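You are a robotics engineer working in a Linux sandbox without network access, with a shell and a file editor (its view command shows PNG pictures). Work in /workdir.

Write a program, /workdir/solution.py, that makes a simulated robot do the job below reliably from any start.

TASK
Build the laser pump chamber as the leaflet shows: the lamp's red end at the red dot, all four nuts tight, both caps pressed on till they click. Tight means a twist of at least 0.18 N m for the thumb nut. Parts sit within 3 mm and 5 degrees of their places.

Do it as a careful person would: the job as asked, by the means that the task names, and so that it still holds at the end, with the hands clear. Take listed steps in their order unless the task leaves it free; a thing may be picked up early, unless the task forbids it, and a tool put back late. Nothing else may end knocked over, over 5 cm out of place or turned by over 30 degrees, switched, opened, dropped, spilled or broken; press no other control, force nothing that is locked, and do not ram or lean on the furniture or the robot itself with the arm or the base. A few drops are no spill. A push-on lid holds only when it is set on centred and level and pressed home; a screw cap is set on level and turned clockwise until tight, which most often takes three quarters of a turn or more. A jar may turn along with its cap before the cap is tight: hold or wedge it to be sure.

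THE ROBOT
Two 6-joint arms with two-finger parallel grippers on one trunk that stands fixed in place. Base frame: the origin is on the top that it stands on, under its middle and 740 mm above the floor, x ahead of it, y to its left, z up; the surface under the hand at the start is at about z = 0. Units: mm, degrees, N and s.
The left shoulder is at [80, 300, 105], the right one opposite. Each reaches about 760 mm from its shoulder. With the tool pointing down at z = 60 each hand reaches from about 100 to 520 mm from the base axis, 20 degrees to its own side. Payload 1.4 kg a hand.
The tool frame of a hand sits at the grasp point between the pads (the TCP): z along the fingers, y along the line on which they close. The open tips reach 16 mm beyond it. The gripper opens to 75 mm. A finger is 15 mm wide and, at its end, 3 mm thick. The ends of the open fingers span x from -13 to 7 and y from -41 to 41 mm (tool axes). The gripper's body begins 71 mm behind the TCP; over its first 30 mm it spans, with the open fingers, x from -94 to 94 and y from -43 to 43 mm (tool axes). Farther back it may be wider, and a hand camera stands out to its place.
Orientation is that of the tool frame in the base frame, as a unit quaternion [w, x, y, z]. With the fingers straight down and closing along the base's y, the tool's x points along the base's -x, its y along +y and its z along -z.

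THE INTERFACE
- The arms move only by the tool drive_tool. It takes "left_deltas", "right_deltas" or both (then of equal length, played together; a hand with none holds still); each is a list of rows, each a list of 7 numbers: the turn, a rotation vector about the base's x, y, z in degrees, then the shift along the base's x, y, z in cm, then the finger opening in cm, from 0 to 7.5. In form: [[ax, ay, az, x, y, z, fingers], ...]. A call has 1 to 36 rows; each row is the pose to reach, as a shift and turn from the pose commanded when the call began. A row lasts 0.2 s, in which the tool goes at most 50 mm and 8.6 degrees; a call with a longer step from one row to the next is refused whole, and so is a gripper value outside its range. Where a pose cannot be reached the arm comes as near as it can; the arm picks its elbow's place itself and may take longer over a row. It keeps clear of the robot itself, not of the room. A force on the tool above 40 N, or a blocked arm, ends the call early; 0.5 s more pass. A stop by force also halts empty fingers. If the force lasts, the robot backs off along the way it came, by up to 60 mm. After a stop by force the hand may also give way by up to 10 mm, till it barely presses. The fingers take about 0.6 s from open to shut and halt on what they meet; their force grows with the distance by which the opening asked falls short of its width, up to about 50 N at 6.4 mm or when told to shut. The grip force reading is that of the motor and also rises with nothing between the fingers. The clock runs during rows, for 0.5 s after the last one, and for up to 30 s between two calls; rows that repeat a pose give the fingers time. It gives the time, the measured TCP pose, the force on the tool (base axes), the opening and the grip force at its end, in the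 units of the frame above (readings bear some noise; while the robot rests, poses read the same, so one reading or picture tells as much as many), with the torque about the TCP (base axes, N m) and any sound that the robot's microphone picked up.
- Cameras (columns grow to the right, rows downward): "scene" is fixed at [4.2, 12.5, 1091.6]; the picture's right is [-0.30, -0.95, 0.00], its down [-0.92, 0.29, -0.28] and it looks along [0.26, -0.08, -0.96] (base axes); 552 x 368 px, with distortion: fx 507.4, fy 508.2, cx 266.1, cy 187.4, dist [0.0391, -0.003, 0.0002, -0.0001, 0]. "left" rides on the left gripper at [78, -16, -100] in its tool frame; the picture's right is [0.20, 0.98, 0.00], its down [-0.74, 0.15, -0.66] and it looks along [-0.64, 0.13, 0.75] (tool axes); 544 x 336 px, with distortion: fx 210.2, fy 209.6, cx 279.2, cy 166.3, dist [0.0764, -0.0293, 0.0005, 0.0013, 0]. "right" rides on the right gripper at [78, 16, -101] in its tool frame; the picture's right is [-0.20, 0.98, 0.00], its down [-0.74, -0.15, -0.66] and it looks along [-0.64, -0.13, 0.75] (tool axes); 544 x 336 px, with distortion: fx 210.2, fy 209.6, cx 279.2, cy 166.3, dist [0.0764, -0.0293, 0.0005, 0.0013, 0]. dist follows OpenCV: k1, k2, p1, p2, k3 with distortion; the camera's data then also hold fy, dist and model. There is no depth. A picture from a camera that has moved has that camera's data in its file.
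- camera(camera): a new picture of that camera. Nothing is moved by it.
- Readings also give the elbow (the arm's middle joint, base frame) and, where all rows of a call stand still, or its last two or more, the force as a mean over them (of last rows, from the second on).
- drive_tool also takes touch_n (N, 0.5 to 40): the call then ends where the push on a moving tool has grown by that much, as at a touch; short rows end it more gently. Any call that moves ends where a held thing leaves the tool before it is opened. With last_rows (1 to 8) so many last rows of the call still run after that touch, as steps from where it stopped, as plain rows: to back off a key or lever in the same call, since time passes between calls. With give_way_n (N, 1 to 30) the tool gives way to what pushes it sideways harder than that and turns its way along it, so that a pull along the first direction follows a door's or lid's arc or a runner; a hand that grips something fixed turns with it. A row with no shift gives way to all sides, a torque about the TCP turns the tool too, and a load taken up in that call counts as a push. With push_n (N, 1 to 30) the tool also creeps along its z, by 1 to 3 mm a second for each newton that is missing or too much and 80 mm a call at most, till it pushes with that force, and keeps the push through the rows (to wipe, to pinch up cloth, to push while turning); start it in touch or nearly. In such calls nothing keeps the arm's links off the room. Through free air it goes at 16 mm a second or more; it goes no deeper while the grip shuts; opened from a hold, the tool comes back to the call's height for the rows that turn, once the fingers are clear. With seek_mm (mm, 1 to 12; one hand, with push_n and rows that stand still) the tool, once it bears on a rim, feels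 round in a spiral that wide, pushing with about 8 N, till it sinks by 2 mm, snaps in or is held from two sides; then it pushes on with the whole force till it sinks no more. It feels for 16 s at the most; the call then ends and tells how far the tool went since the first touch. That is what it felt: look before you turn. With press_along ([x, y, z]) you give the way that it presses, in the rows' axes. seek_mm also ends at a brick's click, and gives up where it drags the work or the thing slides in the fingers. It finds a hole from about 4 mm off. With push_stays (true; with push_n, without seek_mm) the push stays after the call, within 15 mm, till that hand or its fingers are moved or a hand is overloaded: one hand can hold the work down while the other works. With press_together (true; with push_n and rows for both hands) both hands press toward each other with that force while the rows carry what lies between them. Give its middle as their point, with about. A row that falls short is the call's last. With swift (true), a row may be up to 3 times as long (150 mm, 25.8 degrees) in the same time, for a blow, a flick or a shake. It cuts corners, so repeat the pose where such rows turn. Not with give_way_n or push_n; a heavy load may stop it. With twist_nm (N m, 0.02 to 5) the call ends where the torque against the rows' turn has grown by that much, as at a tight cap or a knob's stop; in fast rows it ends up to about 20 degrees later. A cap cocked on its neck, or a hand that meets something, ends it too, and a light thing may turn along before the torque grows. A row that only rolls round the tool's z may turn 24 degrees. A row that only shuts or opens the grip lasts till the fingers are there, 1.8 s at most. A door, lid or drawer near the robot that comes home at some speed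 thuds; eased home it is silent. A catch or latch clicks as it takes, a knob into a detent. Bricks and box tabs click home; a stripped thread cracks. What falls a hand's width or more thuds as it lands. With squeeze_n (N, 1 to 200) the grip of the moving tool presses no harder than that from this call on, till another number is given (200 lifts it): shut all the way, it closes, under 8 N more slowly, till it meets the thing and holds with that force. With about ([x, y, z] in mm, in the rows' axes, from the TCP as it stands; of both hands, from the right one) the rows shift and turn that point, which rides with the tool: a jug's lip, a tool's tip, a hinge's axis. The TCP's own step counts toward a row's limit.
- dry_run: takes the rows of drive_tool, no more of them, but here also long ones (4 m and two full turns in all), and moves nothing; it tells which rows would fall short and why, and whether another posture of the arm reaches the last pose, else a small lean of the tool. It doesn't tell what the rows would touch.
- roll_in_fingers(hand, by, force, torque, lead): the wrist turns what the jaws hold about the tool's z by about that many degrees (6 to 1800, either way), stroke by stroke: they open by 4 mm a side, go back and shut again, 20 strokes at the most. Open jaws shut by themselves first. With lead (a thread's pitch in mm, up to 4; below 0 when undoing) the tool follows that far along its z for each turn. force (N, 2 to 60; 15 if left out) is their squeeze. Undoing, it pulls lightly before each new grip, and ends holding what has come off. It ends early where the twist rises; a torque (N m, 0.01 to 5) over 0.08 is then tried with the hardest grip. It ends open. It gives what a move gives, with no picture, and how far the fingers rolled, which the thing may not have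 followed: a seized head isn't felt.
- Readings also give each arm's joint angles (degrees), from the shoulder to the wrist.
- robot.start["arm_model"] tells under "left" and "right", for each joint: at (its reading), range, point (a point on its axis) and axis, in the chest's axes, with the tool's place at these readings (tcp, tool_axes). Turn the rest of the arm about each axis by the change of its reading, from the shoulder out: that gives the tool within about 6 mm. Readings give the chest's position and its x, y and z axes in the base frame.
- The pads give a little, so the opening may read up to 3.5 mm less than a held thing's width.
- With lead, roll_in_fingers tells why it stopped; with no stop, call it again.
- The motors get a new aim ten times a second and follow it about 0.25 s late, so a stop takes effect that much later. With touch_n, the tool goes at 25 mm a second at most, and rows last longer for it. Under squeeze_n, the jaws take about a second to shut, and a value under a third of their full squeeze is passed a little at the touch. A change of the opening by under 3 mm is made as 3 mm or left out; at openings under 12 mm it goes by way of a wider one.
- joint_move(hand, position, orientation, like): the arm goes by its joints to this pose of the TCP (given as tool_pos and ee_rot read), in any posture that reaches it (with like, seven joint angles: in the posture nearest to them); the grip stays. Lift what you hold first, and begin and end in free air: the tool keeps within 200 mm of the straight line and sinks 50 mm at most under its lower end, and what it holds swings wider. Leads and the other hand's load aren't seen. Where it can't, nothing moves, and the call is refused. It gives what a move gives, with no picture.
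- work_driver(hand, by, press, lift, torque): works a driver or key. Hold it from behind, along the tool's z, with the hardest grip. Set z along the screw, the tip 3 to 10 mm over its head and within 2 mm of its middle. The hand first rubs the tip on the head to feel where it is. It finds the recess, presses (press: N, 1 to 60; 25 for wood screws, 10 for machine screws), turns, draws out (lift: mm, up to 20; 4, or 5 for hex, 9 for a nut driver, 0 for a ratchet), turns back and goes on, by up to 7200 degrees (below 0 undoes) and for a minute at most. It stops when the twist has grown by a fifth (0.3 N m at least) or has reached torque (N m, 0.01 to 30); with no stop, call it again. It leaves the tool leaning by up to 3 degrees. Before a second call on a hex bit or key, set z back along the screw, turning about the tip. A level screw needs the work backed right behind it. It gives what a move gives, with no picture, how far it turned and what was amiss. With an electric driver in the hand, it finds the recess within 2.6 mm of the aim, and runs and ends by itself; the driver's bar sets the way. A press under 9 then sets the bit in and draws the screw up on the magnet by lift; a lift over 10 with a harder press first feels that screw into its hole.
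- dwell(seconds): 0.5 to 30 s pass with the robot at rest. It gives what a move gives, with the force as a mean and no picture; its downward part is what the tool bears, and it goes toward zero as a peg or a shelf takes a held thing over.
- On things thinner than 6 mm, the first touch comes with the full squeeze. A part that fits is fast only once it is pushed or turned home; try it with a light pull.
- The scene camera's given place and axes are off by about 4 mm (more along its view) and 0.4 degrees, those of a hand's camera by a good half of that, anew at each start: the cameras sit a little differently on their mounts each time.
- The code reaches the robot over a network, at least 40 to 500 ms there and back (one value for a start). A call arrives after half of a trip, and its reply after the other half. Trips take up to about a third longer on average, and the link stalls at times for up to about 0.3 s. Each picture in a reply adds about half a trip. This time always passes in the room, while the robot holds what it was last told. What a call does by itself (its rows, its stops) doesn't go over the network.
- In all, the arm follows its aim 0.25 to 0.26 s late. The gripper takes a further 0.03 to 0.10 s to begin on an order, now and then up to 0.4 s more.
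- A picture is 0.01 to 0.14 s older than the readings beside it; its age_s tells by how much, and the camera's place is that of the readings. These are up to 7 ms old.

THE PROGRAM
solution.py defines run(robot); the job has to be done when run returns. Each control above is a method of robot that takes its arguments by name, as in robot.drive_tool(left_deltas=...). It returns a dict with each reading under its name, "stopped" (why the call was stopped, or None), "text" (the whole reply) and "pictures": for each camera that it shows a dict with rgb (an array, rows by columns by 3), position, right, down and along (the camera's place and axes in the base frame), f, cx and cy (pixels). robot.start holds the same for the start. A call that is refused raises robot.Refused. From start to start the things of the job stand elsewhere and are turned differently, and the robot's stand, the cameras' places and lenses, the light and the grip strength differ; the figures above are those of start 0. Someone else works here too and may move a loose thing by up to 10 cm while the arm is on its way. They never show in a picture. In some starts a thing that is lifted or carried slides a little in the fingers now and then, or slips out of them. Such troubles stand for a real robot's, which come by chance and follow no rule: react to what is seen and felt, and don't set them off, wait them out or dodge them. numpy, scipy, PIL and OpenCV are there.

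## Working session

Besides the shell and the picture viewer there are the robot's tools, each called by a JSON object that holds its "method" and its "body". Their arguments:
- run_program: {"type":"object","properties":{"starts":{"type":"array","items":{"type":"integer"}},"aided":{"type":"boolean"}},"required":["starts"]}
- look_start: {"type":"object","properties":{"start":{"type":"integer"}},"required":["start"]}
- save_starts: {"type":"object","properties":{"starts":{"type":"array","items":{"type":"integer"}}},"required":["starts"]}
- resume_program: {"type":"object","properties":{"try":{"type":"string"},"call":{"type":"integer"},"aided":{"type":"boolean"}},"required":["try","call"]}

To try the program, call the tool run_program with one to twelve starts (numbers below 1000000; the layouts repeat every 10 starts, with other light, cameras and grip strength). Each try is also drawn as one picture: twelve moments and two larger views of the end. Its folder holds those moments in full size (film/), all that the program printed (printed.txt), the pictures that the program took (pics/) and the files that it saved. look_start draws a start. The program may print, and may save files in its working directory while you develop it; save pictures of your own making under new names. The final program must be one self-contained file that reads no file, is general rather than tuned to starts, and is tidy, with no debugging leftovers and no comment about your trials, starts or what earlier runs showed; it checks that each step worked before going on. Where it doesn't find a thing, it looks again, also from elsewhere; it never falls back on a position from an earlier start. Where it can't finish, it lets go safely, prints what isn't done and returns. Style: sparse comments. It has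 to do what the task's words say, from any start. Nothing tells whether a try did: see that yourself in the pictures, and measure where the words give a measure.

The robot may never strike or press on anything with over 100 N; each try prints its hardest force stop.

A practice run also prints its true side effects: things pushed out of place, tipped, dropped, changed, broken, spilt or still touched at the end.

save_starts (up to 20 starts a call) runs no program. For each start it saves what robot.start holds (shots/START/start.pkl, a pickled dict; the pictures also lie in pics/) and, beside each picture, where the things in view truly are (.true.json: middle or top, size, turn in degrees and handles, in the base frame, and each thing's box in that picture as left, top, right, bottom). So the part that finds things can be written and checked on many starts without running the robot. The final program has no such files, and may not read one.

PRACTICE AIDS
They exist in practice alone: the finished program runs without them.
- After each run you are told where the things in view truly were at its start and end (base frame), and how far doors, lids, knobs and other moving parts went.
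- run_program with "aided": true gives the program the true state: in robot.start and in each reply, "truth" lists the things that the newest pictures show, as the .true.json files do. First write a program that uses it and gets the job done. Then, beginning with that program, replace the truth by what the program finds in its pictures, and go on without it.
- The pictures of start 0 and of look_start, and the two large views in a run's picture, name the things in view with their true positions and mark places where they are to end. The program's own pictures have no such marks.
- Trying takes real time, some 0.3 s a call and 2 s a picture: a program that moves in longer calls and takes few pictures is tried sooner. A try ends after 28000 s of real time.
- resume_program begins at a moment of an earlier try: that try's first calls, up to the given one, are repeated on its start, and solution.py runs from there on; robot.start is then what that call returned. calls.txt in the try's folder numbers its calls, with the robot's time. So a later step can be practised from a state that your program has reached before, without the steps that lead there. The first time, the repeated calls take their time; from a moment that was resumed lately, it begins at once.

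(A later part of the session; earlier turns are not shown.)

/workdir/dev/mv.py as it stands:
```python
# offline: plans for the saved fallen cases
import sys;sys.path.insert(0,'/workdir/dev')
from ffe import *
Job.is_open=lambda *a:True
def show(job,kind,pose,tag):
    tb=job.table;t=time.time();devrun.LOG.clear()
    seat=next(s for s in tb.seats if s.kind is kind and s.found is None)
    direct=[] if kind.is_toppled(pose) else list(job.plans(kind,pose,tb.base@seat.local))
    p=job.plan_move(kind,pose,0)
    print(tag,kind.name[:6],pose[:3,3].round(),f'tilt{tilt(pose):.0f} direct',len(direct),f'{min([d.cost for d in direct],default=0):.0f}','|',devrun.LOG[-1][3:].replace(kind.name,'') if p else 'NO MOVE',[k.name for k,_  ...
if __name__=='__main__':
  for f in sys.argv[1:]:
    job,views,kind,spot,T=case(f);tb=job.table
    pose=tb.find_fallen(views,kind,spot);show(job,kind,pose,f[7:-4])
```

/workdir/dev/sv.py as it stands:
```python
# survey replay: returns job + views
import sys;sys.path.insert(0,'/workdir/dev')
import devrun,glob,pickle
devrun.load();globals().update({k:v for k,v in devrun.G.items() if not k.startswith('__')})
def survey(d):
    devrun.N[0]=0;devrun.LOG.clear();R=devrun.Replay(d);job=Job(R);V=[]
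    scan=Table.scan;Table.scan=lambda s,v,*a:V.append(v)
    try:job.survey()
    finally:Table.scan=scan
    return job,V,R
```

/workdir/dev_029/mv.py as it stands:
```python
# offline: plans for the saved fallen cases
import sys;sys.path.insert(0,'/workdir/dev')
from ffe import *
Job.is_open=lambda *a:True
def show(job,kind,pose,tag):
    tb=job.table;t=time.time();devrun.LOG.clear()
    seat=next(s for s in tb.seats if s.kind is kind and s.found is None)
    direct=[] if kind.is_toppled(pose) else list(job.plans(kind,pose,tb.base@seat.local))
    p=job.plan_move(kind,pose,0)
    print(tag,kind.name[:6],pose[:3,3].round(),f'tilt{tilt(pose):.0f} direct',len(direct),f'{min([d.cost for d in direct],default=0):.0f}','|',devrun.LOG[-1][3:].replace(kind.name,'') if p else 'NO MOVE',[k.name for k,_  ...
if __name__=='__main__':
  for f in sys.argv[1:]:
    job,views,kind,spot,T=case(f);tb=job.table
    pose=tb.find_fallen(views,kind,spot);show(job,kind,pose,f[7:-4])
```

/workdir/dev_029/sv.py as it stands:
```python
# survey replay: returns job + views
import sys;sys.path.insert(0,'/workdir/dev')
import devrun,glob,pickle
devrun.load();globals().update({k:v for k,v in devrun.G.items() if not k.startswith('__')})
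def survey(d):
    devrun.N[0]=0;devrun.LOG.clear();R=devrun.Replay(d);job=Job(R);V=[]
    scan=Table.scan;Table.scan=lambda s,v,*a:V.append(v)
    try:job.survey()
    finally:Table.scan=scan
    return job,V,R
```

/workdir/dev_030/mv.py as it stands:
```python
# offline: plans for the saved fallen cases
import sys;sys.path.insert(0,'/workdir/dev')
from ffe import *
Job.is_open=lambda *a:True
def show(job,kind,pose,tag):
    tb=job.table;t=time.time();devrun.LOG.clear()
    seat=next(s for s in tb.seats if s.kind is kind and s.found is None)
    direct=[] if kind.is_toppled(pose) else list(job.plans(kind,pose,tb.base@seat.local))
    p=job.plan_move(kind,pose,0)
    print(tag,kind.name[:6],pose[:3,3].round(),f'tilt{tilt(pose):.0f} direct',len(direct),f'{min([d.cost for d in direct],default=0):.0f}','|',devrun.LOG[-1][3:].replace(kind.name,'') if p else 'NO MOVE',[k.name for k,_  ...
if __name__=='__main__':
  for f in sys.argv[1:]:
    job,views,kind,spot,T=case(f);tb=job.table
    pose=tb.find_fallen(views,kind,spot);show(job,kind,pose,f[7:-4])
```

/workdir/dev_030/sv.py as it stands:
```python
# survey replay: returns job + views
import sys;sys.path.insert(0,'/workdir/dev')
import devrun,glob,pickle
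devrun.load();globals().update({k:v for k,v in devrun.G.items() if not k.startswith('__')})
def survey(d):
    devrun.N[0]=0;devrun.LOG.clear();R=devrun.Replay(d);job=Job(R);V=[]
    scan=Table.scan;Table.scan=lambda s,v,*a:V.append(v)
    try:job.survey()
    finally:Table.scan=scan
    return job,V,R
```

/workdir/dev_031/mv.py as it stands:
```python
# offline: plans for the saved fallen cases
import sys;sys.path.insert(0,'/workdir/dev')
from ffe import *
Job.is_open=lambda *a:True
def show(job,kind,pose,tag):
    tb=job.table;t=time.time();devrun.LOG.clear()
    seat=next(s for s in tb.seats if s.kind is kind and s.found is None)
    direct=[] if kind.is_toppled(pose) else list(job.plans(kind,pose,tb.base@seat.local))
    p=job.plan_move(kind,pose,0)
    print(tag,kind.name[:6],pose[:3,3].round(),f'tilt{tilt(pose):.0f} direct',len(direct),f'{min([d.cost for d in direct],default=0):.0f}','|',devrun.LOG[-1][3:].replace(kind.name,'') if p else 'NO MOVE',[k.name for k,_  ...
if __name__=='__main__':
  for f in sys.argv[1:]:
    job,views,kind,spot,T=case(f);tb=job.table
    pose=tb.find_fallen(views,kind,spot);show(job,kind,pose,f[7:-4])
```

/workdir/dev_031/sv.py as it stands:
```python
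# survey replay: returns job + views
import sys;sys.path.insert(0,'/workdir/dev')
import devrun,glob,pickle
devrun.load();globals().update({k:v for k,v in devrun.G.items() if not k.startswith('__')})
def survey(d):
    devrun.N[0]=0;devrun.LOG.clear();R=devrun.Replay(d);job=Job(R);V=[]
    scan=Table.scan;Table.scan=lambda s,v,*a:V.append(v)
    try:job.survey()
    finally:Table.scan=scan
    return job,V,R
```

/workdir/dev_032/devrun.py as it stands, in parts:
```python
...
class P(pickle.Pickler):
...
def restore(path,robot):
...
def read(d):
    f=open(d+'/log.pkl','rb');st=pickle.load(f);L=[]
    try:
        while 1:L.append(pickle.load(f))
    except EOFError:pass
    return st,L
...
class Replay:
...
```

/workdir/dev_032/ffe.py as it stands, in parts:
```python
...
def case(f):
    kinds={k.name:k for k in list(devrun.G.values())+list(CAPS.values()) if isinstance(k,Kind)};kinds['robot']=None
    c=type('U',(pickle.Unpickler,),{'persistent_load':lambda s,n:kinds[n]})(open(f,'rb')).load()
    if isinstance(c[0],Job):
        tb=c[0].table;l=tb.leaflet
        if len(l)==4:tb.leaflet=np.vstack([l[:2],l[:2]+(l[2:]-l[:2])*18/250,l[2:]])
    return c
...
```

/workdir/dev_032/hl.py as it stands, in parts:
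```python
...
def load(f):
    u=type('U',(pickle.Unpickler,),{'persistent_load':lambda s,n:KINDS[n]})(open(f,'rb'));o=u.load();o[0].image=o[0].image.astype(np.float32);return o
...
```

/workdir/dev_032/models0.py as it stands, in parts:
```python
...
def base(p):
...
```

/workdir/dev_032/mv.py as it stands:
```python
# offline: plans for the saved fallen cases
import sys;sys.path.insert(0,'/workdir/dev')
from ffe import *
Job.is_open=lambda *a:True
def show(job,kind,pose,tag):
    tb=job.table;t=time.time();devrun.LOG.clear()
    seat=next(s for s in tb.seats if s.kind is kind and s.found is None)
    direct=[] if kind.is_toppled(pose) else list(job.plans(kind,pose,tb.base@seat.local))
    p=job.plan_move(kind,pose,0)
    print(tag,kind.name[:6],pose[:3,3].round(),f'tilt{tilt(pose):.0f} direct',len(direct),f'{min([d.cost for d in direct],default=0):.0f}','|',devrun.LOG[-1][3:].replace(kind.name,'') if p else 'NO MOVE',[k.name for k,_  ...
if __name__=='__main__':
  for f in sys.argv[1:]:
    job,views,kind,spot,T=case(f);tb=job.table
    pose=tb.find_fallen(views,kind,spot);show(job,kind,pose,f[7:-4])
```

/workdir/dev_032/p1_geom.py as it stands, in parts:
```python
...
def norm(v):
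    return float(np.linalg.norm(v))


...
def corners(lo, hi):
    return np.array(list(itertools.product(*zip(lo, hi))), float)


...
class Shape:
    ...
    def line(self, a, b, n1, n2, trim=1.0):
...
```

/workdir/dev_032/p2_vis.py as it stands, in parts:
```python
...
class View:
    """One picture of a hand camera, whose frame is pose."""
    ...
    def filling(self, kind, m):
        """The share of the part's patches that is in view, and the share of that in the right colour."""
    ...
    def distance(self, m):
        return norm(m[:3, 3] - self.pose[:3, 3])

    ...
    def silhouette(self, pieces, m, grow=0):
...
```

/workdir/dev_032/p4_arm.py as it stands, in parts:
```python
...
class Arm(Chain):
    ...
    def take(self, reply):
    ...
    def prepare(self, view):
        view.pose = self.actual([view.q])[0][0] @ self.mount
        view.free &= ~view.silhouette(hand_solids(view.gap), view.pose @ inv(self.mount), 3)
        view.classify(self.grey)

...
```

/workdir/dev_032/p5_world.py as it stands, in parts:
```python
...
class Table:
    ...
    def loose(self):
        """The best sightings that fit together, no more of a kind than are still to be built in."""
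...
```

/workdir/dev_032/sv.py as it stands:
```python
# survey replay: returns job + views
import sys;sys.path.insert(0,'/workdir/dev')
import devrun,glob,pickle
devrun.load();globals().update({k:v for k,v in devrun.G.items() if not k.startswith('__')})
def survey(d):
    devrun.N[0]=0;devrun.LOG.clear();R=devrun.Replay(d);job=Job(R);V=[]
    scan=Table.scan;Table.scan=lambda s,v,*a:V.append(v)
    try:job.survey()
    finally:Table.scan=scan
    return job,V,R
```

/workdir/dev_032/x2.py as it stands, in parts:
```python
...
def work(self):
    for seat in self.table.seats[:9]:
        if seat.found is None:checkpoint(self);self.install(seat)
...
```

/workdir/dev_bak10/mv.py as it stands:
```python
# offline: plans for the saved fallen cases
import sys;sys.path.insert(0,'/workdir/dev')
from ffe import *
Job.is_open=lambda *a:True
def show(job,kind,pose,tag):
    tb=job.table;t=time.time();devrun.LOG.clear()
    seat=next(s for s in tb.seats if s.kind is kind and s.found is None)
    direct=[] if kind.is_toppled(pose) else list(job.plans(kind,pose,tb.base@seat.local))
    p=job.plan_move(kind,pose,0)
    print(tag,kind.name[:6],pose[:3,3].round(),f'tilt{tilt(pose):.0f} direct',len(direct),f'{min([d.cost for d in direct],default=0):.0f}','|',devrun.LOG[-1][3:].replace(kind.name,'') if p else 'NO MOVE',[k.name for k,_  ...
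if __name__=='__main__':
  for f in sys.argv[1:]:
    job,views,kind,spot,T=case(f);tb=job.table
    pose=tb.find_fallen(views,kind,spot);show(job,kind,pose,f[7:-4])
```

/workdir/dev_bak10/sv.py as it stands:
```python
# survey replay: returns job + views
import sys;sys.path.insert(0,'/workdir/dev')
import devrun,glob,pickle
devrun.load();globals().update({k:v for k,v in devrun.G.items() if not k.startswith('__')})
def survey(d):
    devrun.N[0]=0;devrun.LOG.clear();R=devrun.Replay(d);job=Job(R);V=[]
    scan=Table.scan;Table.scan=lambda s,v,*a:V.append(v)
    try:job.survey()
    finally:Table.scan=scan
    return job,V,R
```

View /workdir/v/a.png

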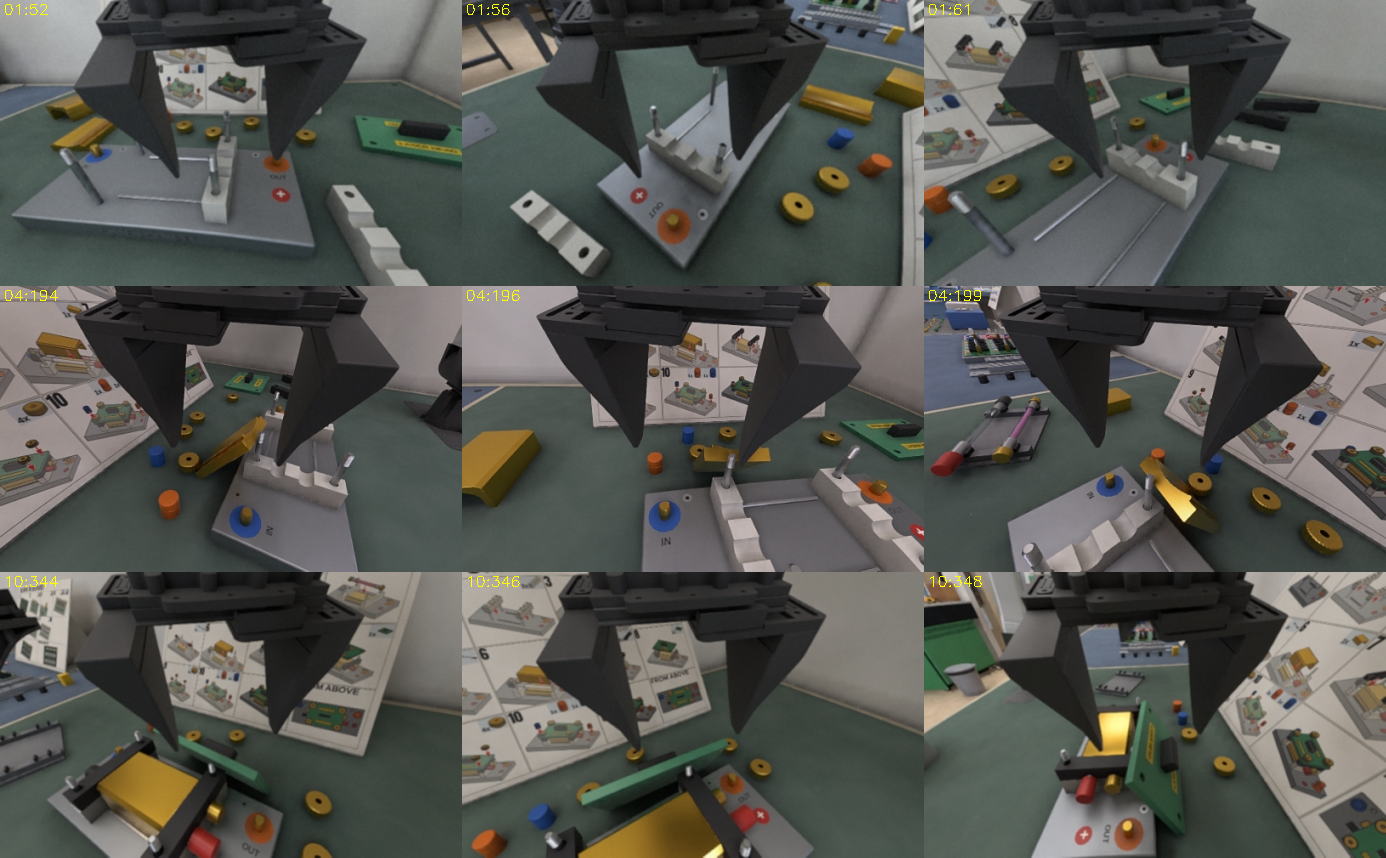

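```bash
cd /workdir && export OMP_NUM_THREADS=1 && cat > dev/grab3.py <<'E'
# grab3.py RUNDIR call call ... : saves these find_fallen cases (with the pose handed to examine)
exec(open('/workdir/dev/sv.py').read())
import os,re
d=sys.argv[1];want=[int(a) for a in sys.argv[2:]]
devrun.load(d+'/extra.py' if os.path.exists(d+'/extra.py') else None);G=devrun.G
states=sorted(int(f.split('_')[-1][:-4]) for f in glob.glob(d+'/state_*.pkl'))
st,L=devrun.read(d);orig=G['Table'].find_fallen
for s in sorted({max(x for x in states if x<w) for w in want}):
    nxt=min([x for x in states if x>s],default=1e9);mine=[w for w in want if s<w<=nxt]
    R=devrun.Replay(d);R.L=R.L[s:];R.upto=max(mine)+1
    job=devrun.restore(f'{d}/state_{s}.pkl',R)
    def ff(self,views,kind,spot):
        n=devrun.N[0];T=[]
        for c in L[max(0,n-12):n][::-1]:
            if isinstance(c[2],dict):T+=[t for t in c[2].get('truth') or [] if t['name'] and not any(t['name']==u['name'] and np.linalg.norm(np.array(t['centre'])-u['centre'])<3 for u in T)]
        if n in want:devrun.P(open(f'ff/{d[5:8]}_{d.split("start")[1]}_{n}.pkl','wb')).dump((job,views,kind,spot,T));print(d[5:],n,kind.name)
        return orig(self,views,kind,spot)
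    G['Table'].find_fallen=ff
    try:job.work()
    except devrun.End:pass
E
(python3 dev/grab3.py runs/032_start101 61 74 83; python3 dev/grab3.py runs/032_start104 199 206) 2>&1 | grep -v Trouble & python3 dev/grab3.py runs/032_start110 348 379 2>&1 | grep -v Trouble; wait
for r in runs/032_start*; do echo $r $(grep -c "  fallen\|fallen" $r/notes.txt) $(grep -h "cpu" $r/notes.txt); grep -E "PRINT Trouble" $r/notes.txt | grep -v "test drop" | grep -v "032_start1\(01\|04\|10\)" | cut -c1-110 | uniq -f1 | head -4; done
```

```text
032_start110 348 cover
032_start110 379 cover
032_start101 61 saddle
032_start101 74 saddle
032_start101 83 saddle
032_start104 199 flat reflector
032_start104 206 flat reflector
runs/032_start101 11 #568 cpu 112.85
#65 PRINT Trouble with the right saddle: the saddle is not where it was.
#141 PRINT Trouble with the right saddle: the saddle does not go into its seat.
runs/032_start102 16 #785 cpu 196.27
#62 PRINT Trouble with the right saddle: the saddle is not where it was.
#465 PRINT Trouble with the left clamp: the clamp does not go into its seat.
#589 PRINT Trouble with the far right thumb nut: the thumb nut did not come between the fingers.
runs/032_start103 11 #743 cpu 177.14
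#554 PRINT Trouble with the blue cap: the blue cap is not where it was.
#625 PRINT Trouble with the blue cap: the blue cap is nowhere to be seen.
#642 PRINT Trouble with the blue cap: the blue cap is not where it was.
runs/032_start104 13 #249 cpu 167.31
#145 PRINT Trouble with the left saddle: the saddle slipped out of the fingers.
#199 PRINT Trouble with the flat reflector: the flat reflector cannot be gripped where it seems to lie.
runs/032_start105 20 #842 cpu 283.76
#68 PRINT Trouble with the left saddle: the saddle is not where it was.
#264 PRINT Trouble with the arched reflector: the arched reflector has slid in the fingers.
#460 PRINT Trouble with the far right thumb nut: the thumb nut slipped out of the fingers.
#690 PRINT Trouble with the orange cap: the thumb nut slipped out of the fingers.
runs/032_start106 11 #696 cpu 155.12
#68 PRINT Trouble with the right saddle: the saddle slipped out of the fingers.
#226 PRINT Trouble with the laser rod: the laser rod is not home yet.
#459 PRINT Trouble with the cover: the cover is not where it was.
runs/032_start107 13 #735 cpu 207.75
#48 PRINT Trouble with the right saddle: the saddle slipped out of the fingers.
#185 PRINT Trouble with the laser rod: the laser rod slipped out of the fingers.
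runs/032_start108 14 #768 cpu 200.39
#487 PRINT Trouble with the cover: the cover slipped out of the fingers.
runs/032_start109 16 #781 cpu 246.74
#261 PRINT Trouble with the flat reflector: the flat reflector has slid in the fingers.
#753 PRINT Trouble with the orange cap: the orange cap is not home yet.
runs/032_start110 7 #870 cpu 182.05
#371 PRINT Trouble with the cover: the cover cannot be gripped where it seems to lie.
#450 PRINT Trouble with the cover: the cover is nowhere to be seen.
runs/032_start111 14 #776 cpu 203.90
#143 PRINT Trouble with the left saddle: the saddle slipped out of the fingers.
#455 PRINT Trouble with the cover: the cover cannot be gripped where it seems to lie.
#510 PRINT Trouble with the far right thumb nut: the thumb nut is not where it was.
runs/032_start112 15 #779 cpu 192.57
#613 PRINT Trouble with the blue cap: the blue cap is not where it was.
#741 PRINT Trouble with the orange cap: the orange cap is not where it was.
```

```bash
cd /workdir && for r in runs/032_*; do awk -v r=${r#runs/032_start} '/ plan /{p=$0} /  lies/{if(w){print r, "|", substr(p,1,120), "|", substr(s,index(s,"["),60), "|", substr($0,index($0,"["),75); w=0}; l=$0} /set down/{w=1; s=$0}' $r/notes.txt; done | sed 's/  */ /g' | cut -c1-250; grep -hE -A3 "SHIFT" runs/032_start10[2-9]/notes.txt | grep -E "SHIFT|home|along" | cut -c1-60 | paste - - - | head -20;  grep -hE "PLACED (laser|lamp)" runs/032_start*/notes.txt | cut -c1-100
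```

```text
102 | #220 plan laser rod 3.38 left 16 0.19 [-0.0 -36.0 11.0] -95.70 -0.00 [260.0 210.0 19.3] 0.00 | [-0.5 0.4 -0.9 -0.2 -0.3 -0.3] [0.0 0.3 -0.1] | [295.1 211.2 6.3] 0.91 Terr[3.1 2.2 -1.7]y0t9
102 | #328 plan arched reflector 4.47 right 16 27.10 [0.0 26.0 30.8] 39.36 -0.00 [290.0 -240.0 30.8] 12.00 | [0.6 0.9 -1.2 0.3 0.3 0.4] [0.1 -0.1 -0.5] | [314.2 -241.1 0.5] 0.53 Terr[0.1 1.0 0.7]y179t0
103 | #115 plan saddle 8.35 left 16 0.89 [0.0 17.0 12.0] -29.07 30.00 [410.0 360.0 22.2] 64.00 | [-1.3 0.7 4.4 0.9 0.2 -0.1] [0.5 -0.4 0.8] | [411.6 360.1 -2.4] 0.75 Terr[-0.3 1.0 -2.4]y-58t0
103 | #654 plan blue cap 2.83 left 16 0.06 [0.0 17.0 10.7] -20.13 30.00 [470.0 300.0 21.0] 64.00 | [-0.9 0.6 5.2 1.2 0.5 0.0] [-0.7 -0.3 2.3] | [474.1 292.7 -3.3] 0.46 Terr[-0.9 0.8 -3.5]y-48t0
104 | #108 plan saddle 6.29 right 16 11.72 [-3.3 0.0 -5.8] 13.77 -120.00 [260.0 -240.0 56.1] 60.00 | [-1.0 -0.5 0.7 -0.7 0.1 0.4] [1.1 -1.5 0.3] | [319.8 -218.3 -0.4] 0.13 Terr[-0.2 0.7 -0.4]y87t0
105 | #101 plan saddle 16.57 left 16 12.72 [0.0 17.0 12.0] -23.01 -90.00 [230.0 -30.0 22.2] 64.00 | [-3.1 1.5 -1.2 1.0 3.2 -0.4] [0.7 0.7 3.3] | [240.1 -26.0 0.9] 0.13 Terr[0.1 -0.0 0.9]y177t0
105 | #377 plan clamp 11.68 right 16 0.24 [0.0 17.0 9.0] -84.75 60.00 [320.0 -330.0 21.0] 64.00 | [-2.1 0.1 4.5 0.5 1.5 0.6] [0.5 0.3 3.0] | [327.1 -331.6 -1.9] 1.61 Terr[-0.0 -0.4 -1.9]y151t0
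105 | #655 plan thumb nut 2.48 right 16 12.03 [-2.9 1.7 22.8] -30.00 -0.00 [470.0 -270.0 22.8] 12.00 | [-1.2 0.2 1.7 -0.2 0.6 -0.1] [0.4 0.0 4.7] | [474.3 -271.1 -0.3] 0.41 Terr[-0.7 -0.2 -0.8]y-75t0
105 | #707 plan orange cap 5.69 right 16 0.09 [0.0 17.0 10.8] -70.33 60.00 [410.0 -360.0 21.0] 64.00 | [-2.0 1.6 3.6 0.1 1.3 0.6] [-0.7 -0.5 3.7] | [452.0 -379.9 19.7] 179.47 Terr[0.0 -1.0 -2.0]y-79t180
105 | #734 plan orange cap 3.64 right 16 0.53 [0.0 0.0 -2.2] -15.00 75.00 [470.0 -360.0 21.0] 64.00 | [-0.5 0.3 7.1 0.0 0.3 0.3] [0.1 -0.3 1.5] | [497.8 -367.3 21.4] 179.61 Terr[-1.2 -0.4 -0.4]y12t180
105 | #759 plan orange cap 3.96 right 16 0.39 [0.0 0.0 -2.3] 90.00 90.00 [470.0 -360.0 21.0] 64.00 | [-0.3 1.1 7.7 0.1 0.0 0.3] [0.0 0.9 -0.8] | [461.9 -359.5 8.6] 90.07 Terr[-1.4 0.3 -0.4]y88t90
105 | #784 plan orange cap 3.51 right 16 0.07 [0.0 17.0 10.8] -91.27 -60.00 [350.0 -270.0 21.0] 64.00 | [-2.0 -1.5 3.3 -0.4 1.8 -1.0] [-0.4 -0.5 3.6] | [358.4 -267.0 0.4] 0.19 Terr[-0.7 0.0 0.2]y-160t0
106 | #236 plan laser rod 4.06 right 16 1.72 [0.0 18.0 11.0] 89.10 30.00 [260.0 -210.0 19.3] 0.00 | [-0.7 0.2 3.2 -0.1 0.2 0.2] [-2.3 0.1 7.2] | [274.9 -203.3 7.4] 0.06 Terr[0.9 -2.3 -0.6]y-150t9
106 | #407 plan clamp 5.06 right 16 0.82 [0.0 17.0 9.0] 85.61 -0.00 [260.0 -180.0 21.0] 64.00 | [-0.6 -1.4 4.7 -1.2 -0.3 0.7] [-0.5 0.1 2.8] | [259.0 -178.2 0.6] 0.91 Terr[1.0 -1.1 0.6]y-87t0
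107 | #103 plan saddle 7.32 right 16 0.23 [-0.0 17.0 12.0] -11.67 -0.00 [200.0 -90.0 22.2] 64.00 | [0.1 -3.7 0.7 -2.7 0.2 -1.1] [-2.2 -2.1 6.3] | [199.9 -82.7 0.9] 0.54 Terr[1.0 0.3 0.9]y-91t0
107 | #250 plan lamp 4.48 left 16 0.30 [-0.0 -18.0 11.0] -90.99 -0.00 [380.0 180.0 19.3] 0.00 | [1.1 -0.8 2.9 -0.1 -0.2 0.0] [1.6 0.0 6.5] | [361.7 180.5 7.5] 0.21 Terr[1.7 -0.5 -0.5]y0t81
107 | #441 plan clamp 4.98 right 16 0.32 [0.0 17.0 9.0] -37.56 -0.00 [260.0 -180.0 21.0] 64.00 | [-0.6 -2.7 3.1 -1.6 -0.2 0.4] [0.5 0.3 3.2] | [257.2 -171.1 0.1] 0.21 Terr[0.1 -0.0 0.1]y-89t0
108 | #114 plan saddle 14.69 left 16 3.22 [0.0 17.0 12.0] -6.22 30.00 [200.0 -120.0 22.2] 64.00 | [-1.2 1.5 4.4 1.1 0.2 -0.4] [-0.3 0.1 1.5] | [201.5 -119.8 0.4] 0.34 Terr[2.6 3.1 0.4]y-62t0
108 | #317 plan arched reflector 3.24 left 10 35.40 [17.0 0.0 15.2] -97.67 -30.00 [470.0 300.0 32.9] 64.00 | [-0.6 -1.4 2.9 -1.1 0.5 -0.3] [-1.2 -0.1 0.9] | [471.4 303.1 -1.8] 0.71 Terr[11.3 -1.0 -1.6]y-32t0
108 | #427 plan clamp 3.30 right 16 0.65 [12.7 17.0 9.0] 42.23 30.00 [290.0 -330.0 21.0] 64.00 | [-1.8 1.9 2.8 2.1 1.0 -0.0] [0.1 -0.1 3.8] | [279.7 -345.5 -1.5] 1.10 Terr[-2.3 0.7 -1.5]y-52t0
109 | #132 plan saddle 19.56 right 16 0.70 [-0.0 17.0 12.0] 2.68 90.00 [230.0 30.0 22.2] 64.00 | [-3.0 -1.1 -2.1 -1.0 2.6 0.2] [-0.7 -0.1 4.2] | [236.0 24.2 0.4] 0.13 Terr[1.0 -0.8 0.4]y3t0
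109 | #677 plan thumb nut 2.84 right 16 0.03 [0.0 0.0 19.0] 150.00 0.00 [410.0 -300.0 19.0] 0.00 | [0.4 0.3 1.2 -0.0 0.3 0.2] [2.3 -0.4 6.5] | [408.1 -301.6 -2.5] 0.12 Terr[-1.9 -3.6 -3.0]y123t0
109 | #701 plan orange cap 5.94 left 16 37.66 [0.0 13.0 20.6] -79.87 -120.00 [470.0 300.0 26.2] 34.00 | [0.3 -3.1 0.8 -1.2 0.3 -0.3] [-1.5 -1.0 3.3] | [467.8 303.3 -0.6] 0.07 Terr[2.8 -3.7 -0.8]y-70t0
110 | #351 plan thumb nut 3.06 left 16 0.02 [0.0 -0.0 19.0] 60.00 0.00 [440.0 270.0 19.0] 0.00 | [0.2 -0.2 1.1 -0.1 0.6 0.0] [2.3 0.3 6.9] | [439.6 270.8 -1.1] 0.19 Terr[8.7 -0.2 -1.6]y-125t0
111 | #162 plan saddle 13.26 right 10 11.98 [34.7 17.8 12.0] 16.64 60.00 [230.0 -30.0 22.9] 64.61 | [-2.7 2.3 -1.4 2.8 1.6 -1.2] [-1.2 0.0 3.5] | [221.4 -69.1 1.3] 0.35 Terr[0.5 -0.2 1.3]y-17t0
111 | #403 plan thumb nut 5.99 left 16 24.98 [1.8 6.5 19.8] 75.00 -105.00 [470.0 300.0 19.8] 25.00 | [-0.8 -1.7 4.3 -0.7 0.7 0.1] [0.6 -1.1 3.2] | [472.3 307.9 -0.2] 0.12 Terr[-3.7 1.9 -0.7]y66t0
111 | #430 plan thumb nut 2.27 right 16 0.02 [0.0 -0.0 19.0] -45.00 -15.00 [410.0 -300.0 19.0] 0.00 | [-0.8 0.3 3.8 0.1 0.4 -0.3] [-1.1 0.0 5.0] | [413.0 -300.7 -1.4] 0.29 Terr[-0.0 0.3 -1.9]y-47t0
111 | #693 plan orange cap 4.91 right 16 0.05 [0.0 0.0 -2.2] -15.00 75.00 [440.0 -330.0 21.0] 64.00 | [-2.4 0.8 7.1 -0.0 1.3 0.4] [0.5 -0.4 0.5] | [434.6 -327.2 8.1] 90.14 Terr[-1.0 0.0 -0.9]y73t90
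111 | #719 plan orange cap 3.16 right 16 0.14 [-0.0 17.0 10.8] 74.99 90.00 [470.0 -330.0 21.0] 64.00 | [-2.1 0.1 5.3 0.1 1.0 -0.1] [-0.1 0.0 0.4] | [480.6 -328.8 0.0] 0.47 Terr[-0.5 -0.8 -0.2]y10t0
112 | #62 plan saddle 2.02 right 6 24.73 [-44.8 0.0 29.8] 2.67 30.00 [320.0 -300.0 29.8] 25.00 | [-6.3 0.2 1.8 -0.1 1.5 0.1] [-0.7 -0.8 0.4] | [363.8 -276.8 0.4] 1.05 Terr[-0.1 -0.0 0.4]y-58t0
112 | #132 plan saddle 1.71 right 10 0.30 [-25.3 0.0 26.0] 0.97 -0.00 [290.0 -300.0 26.0] 0.00 | [0.8 -0.4 2.1 -0.1 0.4 0.1] [1.0 0.1 7.7] | [313.9 -299.8 -0.1] 0.47 Terr[-0.1 -0.7 -0.1]y-89t0
112 | #397 plan clamp 2.74 right 16 5.75 [-0.0 17.0 9.0] 26.98 -60.00 [350.0 -270.0 21.0] 64.00 | [-2.3 -0.4 3.7 -0.4 1.7 -0.4] [-0.5 -0.1 1.8] | [354.0 -269.0 0.5] 0.13 Terr[-0.0 1.0 0.5]y-152t0
112 | #635 plan blue cap 1.46 left 16 24.95 [0.0 13.8 17.5] -103.18 -0.00 [380.0 300.0 27.0] 47.00 | [-1.1 0.5 7.3 0.1 0.6 0.2] [-3.4 -0.3 3.7] | [381.5 299.4 -0.9] 0.05 Terr[4.5 2.4 -1.1]y29t0
112 | #682 plan blue cap 0.93 left 16 0.17 [-0.0 17.0 10.8] 37.91 30.00 [440.0 300.0 21.0] 64.00 | [1.6 1.4 4.0 1.9 0.1 0.4] [-1.3 -0.8 1.1] | [438.7 292.5 0.4] 0.27 Terr[3.7 1.5 0.1]y22t0
#255 SHIFT -3.00	#258   home [0.5 -0.4 1.0 0.0 -0.2 -0.1]	#259   along [0.2 0.1 1.3 -0.0 -0.1 -0.1]
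#279 SHIFT 3.00	#283   home [-0.1 0.4 2.1 0.2 0.3 -0.0]	#255 SHIFT -3.00
#258   home [0.3 1.1 0.4 0.2 0.3 0.1]	#259   along [0.4 0.5 2.1 0.1 0.2 0.1]	#289 SHIFT 3.00
#292   home [0.7 1.0 1.1 0.3 0.3 -0.0]	#293   along [0.9 2.6 2.7 0.5 0.1 0.1]	#184 SHIFT 3.00
#188   home [0.2 1.8 0.8 0.5 0.4 0.0]	#209 SHIFT -3.00	#212   home [1.0 -0.4 1.8 0.0 0.2 0.1]
#213   along [0.6 -0.3 2.1 -0.1 0.1 0.1]	#217 SHIFT -3.00	#220   home [0.2 0.1 2.9 -0.3 0.3 -0.1]
#221   along [-0.6 0.1 2.8 -0.3 0.2 0.1]	#271 SHIFT 3.00	#275   home [0.6 -0.1 -2.1 -0.4 0.3 0.1]
#304 SHIFT -3.00	#307   home [0.4 -0.5 3.3 -0.0 -0.0 -0.1]	#308   along [0.1 1.1 2.4 0.1 0.1 -0.0]
#215 SHIFT 3.00	#219   home [-0.1 1.7 0.1 0.4 0.4 0.2]	#284 SHIFT -3.00
#288   home [0.1 0.1 2.3 0.0 0.1 0.1]	#225 SHIFT 3.00	#229   home [-0.4 1.7 0.3 0.6 -0.1 -0.1]
#272 SHIFT 3.00	#275   home [-0.1 1.6 1.5 0.3 0.1 0.3]	#276   along [0.1 2.2 2.8 0.4 0.1 0.1]
#305 SHIFT 3.00	#309   home [0.2 0.6 1.3 0.2 0.1 -0.0]	#355 SHIFT 3.00
#358   home [-0.5 -0.1 2.5 0.1 0.1 -0.1]	#359   along [-0.2 2.3 3.1 0.4 0.0 0.1]	
#264 PLACED laser rod 0.63 [0.7 -2.0 -0.8 -0.2 -0.0 0.1] T[347.0 -52.0 44.0]y-90t9
#300 PLACED lamp 0.75 [-0.6 0.1 -2.0 1.3 0.0 0.2] T[319.0 -51.0 44.0]y-90t9
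#274 PLACED laser rod 0.57 [1.0 -0.4 -1.6 -0.5 -0.0 -0.0] T[347.0 1.0 44.0]y-90t99
#298 PLACED lamp 0.55 [-0.7 0.9 -2.7 -0.7 0.0 -0.1] T[319.0 2.0 44.0]y-90t8
#194 PLACED laser rod 0.73 [0.3 -0.6 -0.8 -1.4 -0.0 -0.2] T[346.0 -50.0 44.0]y90t9
#218 PLACED lamp 0.65 [1.1 -2.5 -2.2 -0.1 0.0 -0.1] T[321.0 -52.0 44.0]y-90t9
#226 PLACED laser rod 0.65 [1.3 -3.6 -3.2 -2.0 0.0 -0.3] T[347.0 -2.0 44.0]y-90t9
#233 PLACED laser rod 0.67 [1.3 -3.0 -4.0 -1.6 0.0 -0.2] T[347.0 -2.0 44.0]y-90t9
#291 PLACED laser rod 0.73 [-0.2 -0.3 1.1 -0.5 0.0 0.4] T[346.0 0.0 44.0]y-90t9
#323 PLACED lamp 0.58 [0.4 0.3 -2.6 -0.6 -0.0 0.2] T[320.0 1.0 44.0]y-90t9
#225 PLACED laser rod 0.67 [0.8 0.6 0.7 -0.2 -0.0 -0.1] T[347.0 0.0 44.0]y-90t27
#304 PLACED lamp 0.61 [0.1 0.9 0.2 0.7 -0.0 0.1] T[320.0 0.0 44.0]y-90t81
#235 PLACED laser rod 0.61 [-0.2 0.8 0.0 0.5 -0.0 0.1] T[346.0 0.0 44.0]y90t2
#281 PLACED lamp 0.51 [0.5 0.9 -2.3 -0.5 -0.0 -0.2] T[321.0 2.0 44.0]y-90t9
#315 PLACED laser rod 0.70 [-0.5 1.0 0.3 -0.1 0.0 -0.1] T[346.0 1.0 44.0]y-90t9
#364 PLACED lamp 0.66 [0.0 1.7 -0.1 0.5 -0.0 0.1] T[320.0 1.0 44.0]y-90t81
#207 PLACED laser rod 0.60 [0.6 -1.7 -1.4 -0.5 -0.0 -0.0] T[346.0 -1.0 44.0]y90t9
#239 PLACED lamp 0.53 [0.1 -1.3 -2.6 -0.1 0.0 0.0] T[320.0 -1.0 44.0]y-90t9
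#258 PLACED laser rod 0.63 [0.4 -1.6 -0.1 -0.3 0.0 0.1] T[347.0 -52.0 44.0]y-90t9
#303 PLACED lamp 0.60 [-0.2 0.5 -2.6 -0.4 -0.0 -0.4] T[320.0 -49.0 44.0]y-90t117
#227 PLACED laser rod 0.73 [0.1 1.2 0.7 -0.3 -0.0 0.3] T[346.0 -48.0 44.0]y-90t9
#251 PLACED lamp 0.69 [-0.8 -1.7 -0.6 0.5 0.0 -0.0] T[319.0 -52.0 44.0]y-90t9
```

```bash
cd /workdir && export OMP_NUM_THREADS=1 && python3 - <<'E'
import glob,re,numpy as np
for kind in ['saddle','clamp','flat reflector','arched reflector','laser rod','lamp','cover','thumb nut','blue cap','orange cap']:
    R=[]
    for f in glob.glob('/workdir/runs/03[012]_*/notes.txt'):
        v=[float(m[2]) for m in re.findall(r'refit '+kind+r' ([\d.]+) ([\d.]+) ([\d.]+)',open(f).read()) if float(m[0])>.55 and float(m[1])>.6]
        if v:R.append((np.median(v),min(v)))
    R=np.array(R);print(kind,np.sort(R[:,0])[:6],np.sort(R[:,1])[:6])
E
cat > /tmp/wv.py <<'E'
import sys;sys.path.insert(0,'/workdir/dev')
from ffe import *
rows=[]
for f in ['032_101_61','032_101_83']:
    job,views,kind,spot,T=case(f'ff/{f}.pkl');tb=job.table;arm=job.arms[0]
    m=tb.base@tb.seats[0].local;ims=[]
    for v in views[-3:]:
        F=np.log(cv2.GaussianBlur(v.image,(0,0),.8)+4)-arm.grey
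        def st(box,m):
            k=v.free&v.silhouette([box],m);f=F[k]
            return np.round([np.percentile(f.mean(1),25),np.percentile(f.mean(1),75),np.median(f[:,0]-f[:,1]),np.median(f[:,2]-f[:,1])],2) if k.any() else None
        print(f,'saddle',st(corners((-45,-8,23),(45,8,24)),m),'plate',st(corners((-25,-30,0),(25,95,0)),tb.base),v.filling(kind,m))
        im=v.image.astype(np.uint8).copy();im[v.colours['white']]=(255,0,255);ims.append(im[::-1,::-1,::-1])
    rows.append(np.hstack(ims))
cv2.imwrite('v/a.png',cv2.resize(np.vstack(rows),None,fx=.8,fy=.8))
E
python3 /tmp/wv.py
```

```text
saddle [0.35  0.375 0.47  0.51  0.51  0.52 ] [0.   0.   0.02 0.04 0.04 0.06]
clamp [0.125 0.24  0.355 0.395 0.44  0.57 ] [0.07 0.08 0.08 0.11 0.11 0.11]
flat reflector [1. 1. 1. 1. 1. 1.] [0.88 0.89 0.89 0.89 0.9  0.9 ]
arched reflector [0.965 0.97  0.97  0.97  0.97  0.97 ] [0.92 0.93 0.94 0.94 0.94 0.94]
laser rod [0.71 0.71 0.72 0.73 0.75 0.75] [0.53 0.62 0.62 0.63 0.68 0.7 ]
lamp [0.55  0.555 0.57  0.58  0.58  0.595] [0.49 0.5  0.52 0.54 0.55 0.55]
cover [0.7  0.71 0.71 0.71 0.71 0.72] [0.63 0.65 0.69 0.69 0.69 0.7 ]
thumb nut [0.925 0.93  0.935 0.935 0.935 0.94 ] [0.77 0.78 0.81 0.82 0.82 0.82]
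blue cap [0.51  0.625 0.65  0.72  0.76  0.76 ] [0.   0.11 0.43 0.64 0.65 0.65]
orange cap [0.82 0.82 0.82 0.84 0.84 0.84] [0.01 0.59 0.61 0.61 0.62 0.64]
032_101_61 saddle [ 0.28  0.53  0.02 -0.05] plate [ 0.32  0.41 -0.    0.  ] (np.float64(1.0), np.float64(0.15988356104667154))
032_101_61 saddle [ 0.21  0.54  0.02 -0.06] plate [ 0.58  0.63 -0.01  0.01] (np.float64(1.0), np.float64(0.22383698546534014))
032_101_61 saddle [ 0.35  0.56  0.02 -0.06] plate [ 0.2   0.33 -0.   -0.  ] (np.float64(1.0), np.float64(0.21802303779091572))
032_101_83 saddle [ 0.28  0.53  0.02 -0.05] plate [ 0.31  0.41 -0.    0.  ] (np.float64(1.0), np.float64(0.1540696133722471))
032_101_83 saddle [ 0.45  0.7   0.03 -0.06] plate [ 0.41  0.54  0.   -0.  ] (np.float64(1.0), np.float64(0.49418555232607564))
032_101_83 saddle [ 0.23  0.55  0.03 -0.06] plate [ 0.61  0.66 -0.01  0.01] (np.float64(1.0), np.float64(0.2529067238374622))
```

```bash
cd /workdir && export OMP_NUM_THREADS=1 && python3 dev/mv.py ff/032_104_199.pkl ff/032_110_348.pkl 2>&1 | cut -c1-220
```

```text
104_199 flat r [398.  -5.  35.] tilt53 direct 0 0 | NO MOVE ['thumb nut'] 2s
110_348 cover [397. -36.  41.] tilt61 direct 0 0 | NO MOVE ['thumb nut'] 3s
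```

View /workdir/v/a.png

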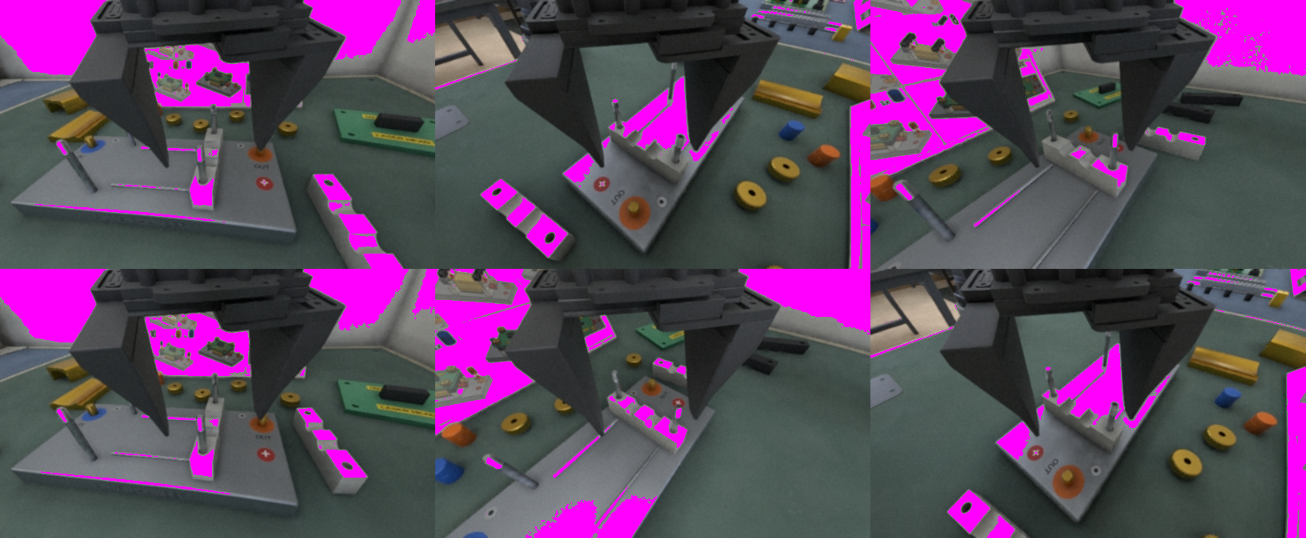

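```bash
cd /workdir && export OMP_NUM_THREADS=1 && cat > dev/col.py <<'E'
import sys,glob;sys.path.insert(0,'/workdir/dev')
from ffe import *
out=[];Q=collections.defaultdict(list)
for d in sorted(glob.glob('runs/029_*')+glob.glob('runs/03[012]_*')):
    states=sorted(int(f.split('_')[-1][:-4]) for f in glob.glob(d+'/state_*.pkl'))
    try:job=devrun.restore(f'{d}/state_{states[0]}.pkl',None)
    except Exception as e:print(d,e);continue
    tb=job.table
    for k,m in tb.loose():Q[k.name].append((round(max(s[0] for s in tb.sightings if s[2] is m),2),d[5:].replace('_start',':')))
    Q['calls'].append((-states[0],d[5:]))
for k in Q:print(k,[(float(a),b) for a,b in sorted(Q[k])[:4]],np.median([q[0] for q in Q[k]]))
E
python3 dev/col.py
```

```text
saddle [(0.48, '030:80'), (0.49, '031:92'), (0.49, '032:110'), (0.54, '030:82')] 0.76
orange cap [(0.71, '032:108'), (0.72, '029:61'), (0.72, '031:90'), (0.72, '031:98')] 0.79
thumb nut [(0.63, '032:110'), (0.65, '031:92'), (0.65, '032:107'), (0.65, '032:108')] 0.73
flat reflector [(0.58, '030:88'), (0.58, '032:108'), (0.6, '031:98'), (0.62, '029:68')] 0.72
blue cap [(0.63, '029:69'), (0.63, '031:92'), (0.63, '032:102'), (0.64, '029:64')] 0.7
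cover [(0.49, '031:92'), (0.5, '029:64'), (0.5, '030:82'), (0.51, '032:101')] 0.59
clamp [(0.33, '032:109'), (0.37, '031:93'), (0.39, '029:64'), (0.4, '032:108')] 0.56
laser rod [(0.31, '030:88'), (0.33, '030:83'), (0.33, '031:97'), (0.33, '032:107')] 0.515
arched reflector [(0.33, '031:98'), (0.46, '032:110'), (0.47, '030:80'), (0.49, '029:60')] 0.69
lamp [(0.27, '029:68'), (0.29, '029:63'), (0.29, '030:87'), (0.31, '030:88')] 0.43
calls [(-77.0, '032_start109'), (-51.0, '030_start78'), (-51.0, '031_start93'), (-51.0, '031_start99')] -38.0
```

```bash
cd /workdir && export OMP_NUM_THREADS=1 && grep -E "search" runs/032_start109/notes.txt runs/030_start78/notes.txt runs/031_start93/notes.txt runs/031_start99/notes.txt | awk -F'[# ]' '$2<80' | cut -c5-100; cat > dev/col2.py <<'E'
# colour statistics of saddles / clamps / plate / table in the survey pictures
import sys,glob;sys.path.insert(0,'/workdir/dev')
from ffe import *
import pickle
out=[]
for d in sorted(glob.glob('runs/03[012]_*')):
    states=sorted(int(f.split('_')[-1][:-4]) for f in glob.glob(d+'/state_*.pkl'))
    job=devrun.restore(f'{d}/state_{states[0]}.pkl',None);tb=job.table
    f=open(d+'/log.pkl','rb');st=pickle.load(f);last=st
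    for i in range(states[0]):
        name,k,o=pickle.load(f)
        if name=='drive_tool':last=o
        if name!='camera':continue
        arm=job.arms[k['camera']=='left']
        arm.kind=None;arm.q=np.array(last[arm.side+'_joint angles'])[arm.joints];arm.take(last)
        v=View(o['pictures'][arm.side]);v.q,v.gap=arm.q,arm.gap;arm.prepare(v)
        F=np.log(cv2.GaussianBlur(v.image,(0,0),.8)+4)-arm.grey
        F=np.dstack([F.mean(2),F[...,0]-F[...,1],F[...,2]-F[...,1]])
        def px(boxes,m):
            if v.distance(m)>300:return
            k=v.free&v.silhouette(boxes,m);return F[k][::3].astype(np.float16) if k.sum()>100 else None
        for kind,m in tb.loose():
            if kind is SADDLE:out.append((d,i,'saddle',px([corners((a,-6,22),(b,6,24)) for a,b in((-30,-22),(-4,4),(22,30))],m)))
            if kind is CLAMP:out.append((d,i,'clamp',px([corners((-30,-5,16),(30,5,18))],m)))
            if kind in(SADDLE,CLAMP):out.append((d,i,'table',px([corners((-40,e*22,0),(40,e*30,.1)) for e in(-1,1)],m)))
        out.append((d,i,'plate',px([corners((-22,-90,0),(22,90,.1))],tb.base)))
pickle.dump([o for o in out if o[3] is not None],open('hf/col.pk','wb'))
E
python3 dev/col2.py; python3 - <<'E'
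import pickle,numpy as np,matplotlib;matplotlib.use('Agg')
import matplotlib.pyplot as P
O=pickle.load(open('/workdir/hf/col.pk','rb'))
f,ax=P.subplots(1,3,figsize=(15,6))
for n,c in(('table','g'),('plate','b'),('saddle','orange'),('clamp','k')):
    M=np.array([np.median(o[3].astype(float),0) for o in O if o[2]==n]);S=np.array([np.subtract(*np.percentile(o[3].astype(float),(84,16),axis=0))/2 for o in O if o[2]==n])
    print(n,len(M),np.median(S,0).round(3))
    ax[0].plot(M[:,1],M[:,0],'.',c=c,ms=3);ax[1].plot(M[:,1]-M[:,2],M[:,0],'.',c=c,ms=3);ax[2].plot(M[:,1],M[:,2],'.',c=c,ms=3)
for a,t in zip(ax,('light vs a','light vs a-b','b vs a')):a.set_title(t);a.grid();a.set_xlim(-.35,.25)
ax[2].set_ylim(-.25,.25);P.tight_layout();P.savefig('/workdir/v/a.png',dpi=90)
E
```

```text
/032_start109/notes.txt:#40 search lamp right [300.0 -360.0 125.0] 0
/032_start109/notes.txt:#42 search lamp right [400.0 -360.0 125.0] 0
/032_start109/notes.txt:#44 search lamp right [300.0 -170.0 125.0] 0
/032_start109/notes.txt:#46 search lamp right [220.0 -60.0 125.0] 0
/032_start109/notes.txt:#48 search lamp right [220.0 -340.0 125.0] 0
/032_start109/notes.txt:#50 search lamp left [300.0 360.0 125.0] 1
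/032_start109/notes.txt:#52 search clamp right [300.0 -360.0 125.0] 1
/032_start109/notes.txt:#54 search clamp right [400.0 -360.0 125.0] 1
/032_start109/notes.txt:#56 search clamp right [300.0 -170.0 125.0] 1
/032_start109/notes.txt:#58 search clamp right [220.0 -60.0 125.0] 1
/032_start109/notes.txt:#60 search clamp right [220.0 -340.0 125.0] 1
/032_start109/notes.txt:#62 search clamp left [300.0 360.0 125.0] 1
/032_start109/notes.txt:#64 search clamp left [400.0 360.0 125.0] 1
/032_start109/notes.txt:#66 search clamp left [300.0 170.0 125.0] 1
/032_start109/notes.txt:#68 search clamp left [220.0 60.0 125.0] 1
/032_start109/notes.txt:#70 search clamp left [220.0 340.0 125.0] 1
/032_start109/notes.txt:#72 search clamp right [385.0 -280.0 118.0] 1
/032_start109/notes.txt:#75 search clamp right [225.0 -260.0 140.0] 1
/032_start109/notes.txt:#77 search clamp right [225.0 -130.0 135.0] 2
/030_start78/notes.txt:#40 search lamp right [300.0 -360.0 125.0] 0
/030_start78/notes.txt:#43 search lamp right [400.0 -360.0 125.0] 0
/030_start78/notes.txt:#45 search lamp right [300.0 -170.0 125.0] 0
/030_start78/notes.txt:#47 search lamp right [220.0 -60.0 125.0] 0
/030_start78/notes.txt:#49 search lamp right [220.0 -340.0 125.0] 0
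/030_start78/notes.txt:#51 search lamp left [300.0 360.0 125.0] 1
/031_start93/notes.txt:#40 search lamp right [300.0 -360.0 125.0] 0
/031_start93/notes.txt:#43 search lamp right [400.0 -360.0 125.0] 0
/031_start93/notes.txt:#45 search lamp right [300.0 -170.0 125.0] 0
/031_start93/notes.txt:#47 search lamp right [220.0 -60.0 125.0] 0
/031_start93/notes.txt:#49 search lamp right [220.0 -340.0 125.0] 0
/031_start93/notes.txt:#51 search lamp left [300.0 360.0 125.0] 1
/031_start99/notes.txt:#40 search lamp right [300.0 -360.0 125.0] 0
/031_start99/notes.txt:#43 search lamp right [400.0 -360.0 125.0] 0
/031_start99/notes.txt:#45 search lamp right [300.0 -170.0 125.0] 0
/031_start99/notes.txt:#47 search lamp right [220.0 -60.0 125.0] 0
/031_start99/notes.txt:#49 search lamp right [220.0 -340.0 125.0] 0
/031_start99/notes.txt:#51 search lamp left [300.0 360.0 125.0] 1Traceback (most recent call last):
  File "<stdin>", line 1, in <module>
ModuleNotFoundError: No module named 'matplotlib'
```

```bash
cd /workdir && python3 - <<'E'
import pickle,numpy as np,cv2
O=pickle.load(open('/workdir/hf/col.pk','rb'))
im=np.full((560,1500,3),255,np.uint8)
def P(k,x,y):
    return (int(500*k+(x+.35)/.6*480),int(540-(y+1.2)/2.4*520)) if k<2 else (int(1000+(x+.35)/.6*480),int(540-(y+.25)/.5*520))
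for k in range(3):
    for x in np.arange(-.3,.25,.1):
        cv2.line(im,P(k,x,-1.2 if k<2 else -.25),P(k,x,1.2 if k<2 else .25),(220,220,220));cv2.putText(im,f'{x:.1f}',(P(k,x,0)[0]-12,555),0,.4,(0,0,0))
    for y in (np.arange(-1.2,1.21,.2) if k<2 else np.arange(-.2,.25,.1)):
        cv2.line(im,P(k,-.35,y),P(k,.25,y),(220,220,220));cv2.putText(im,f'{y:.1f}',P(k,-.35,y),0,.4,(0,0,0))
for n,c in(('table',(0,160,0)),('plate',(255,0,0)),('saddle',(0,140,255)),('clamp',(0,0,0))):
    M=np.array([np.median(o[3].astype(float),0) for o in O if o[2]==n]);S=np.array([np.subtract(*np.percentile(o[3].astype(float),(84,16),axis=0))/2 for o in O if o[2]==n])
    print(n,len(M),np.median(S,0).round(3))
    for l,a,b in M:
        for k,p in enumerate(((a,l),(a-b,l),(a,b))):cv2.circle(im,P(k,*p),2,c,-1)
cv2.imwrite('/workdir/v/a.png',im)
E
```

```text
table 414 [0.103 0.013 0.01 ]
plate 355 [0.087 0.005 0.005]
saddle 205 [0.029 0.004 0.004]
clamp 140 [0.033 0.013 0.012]
```

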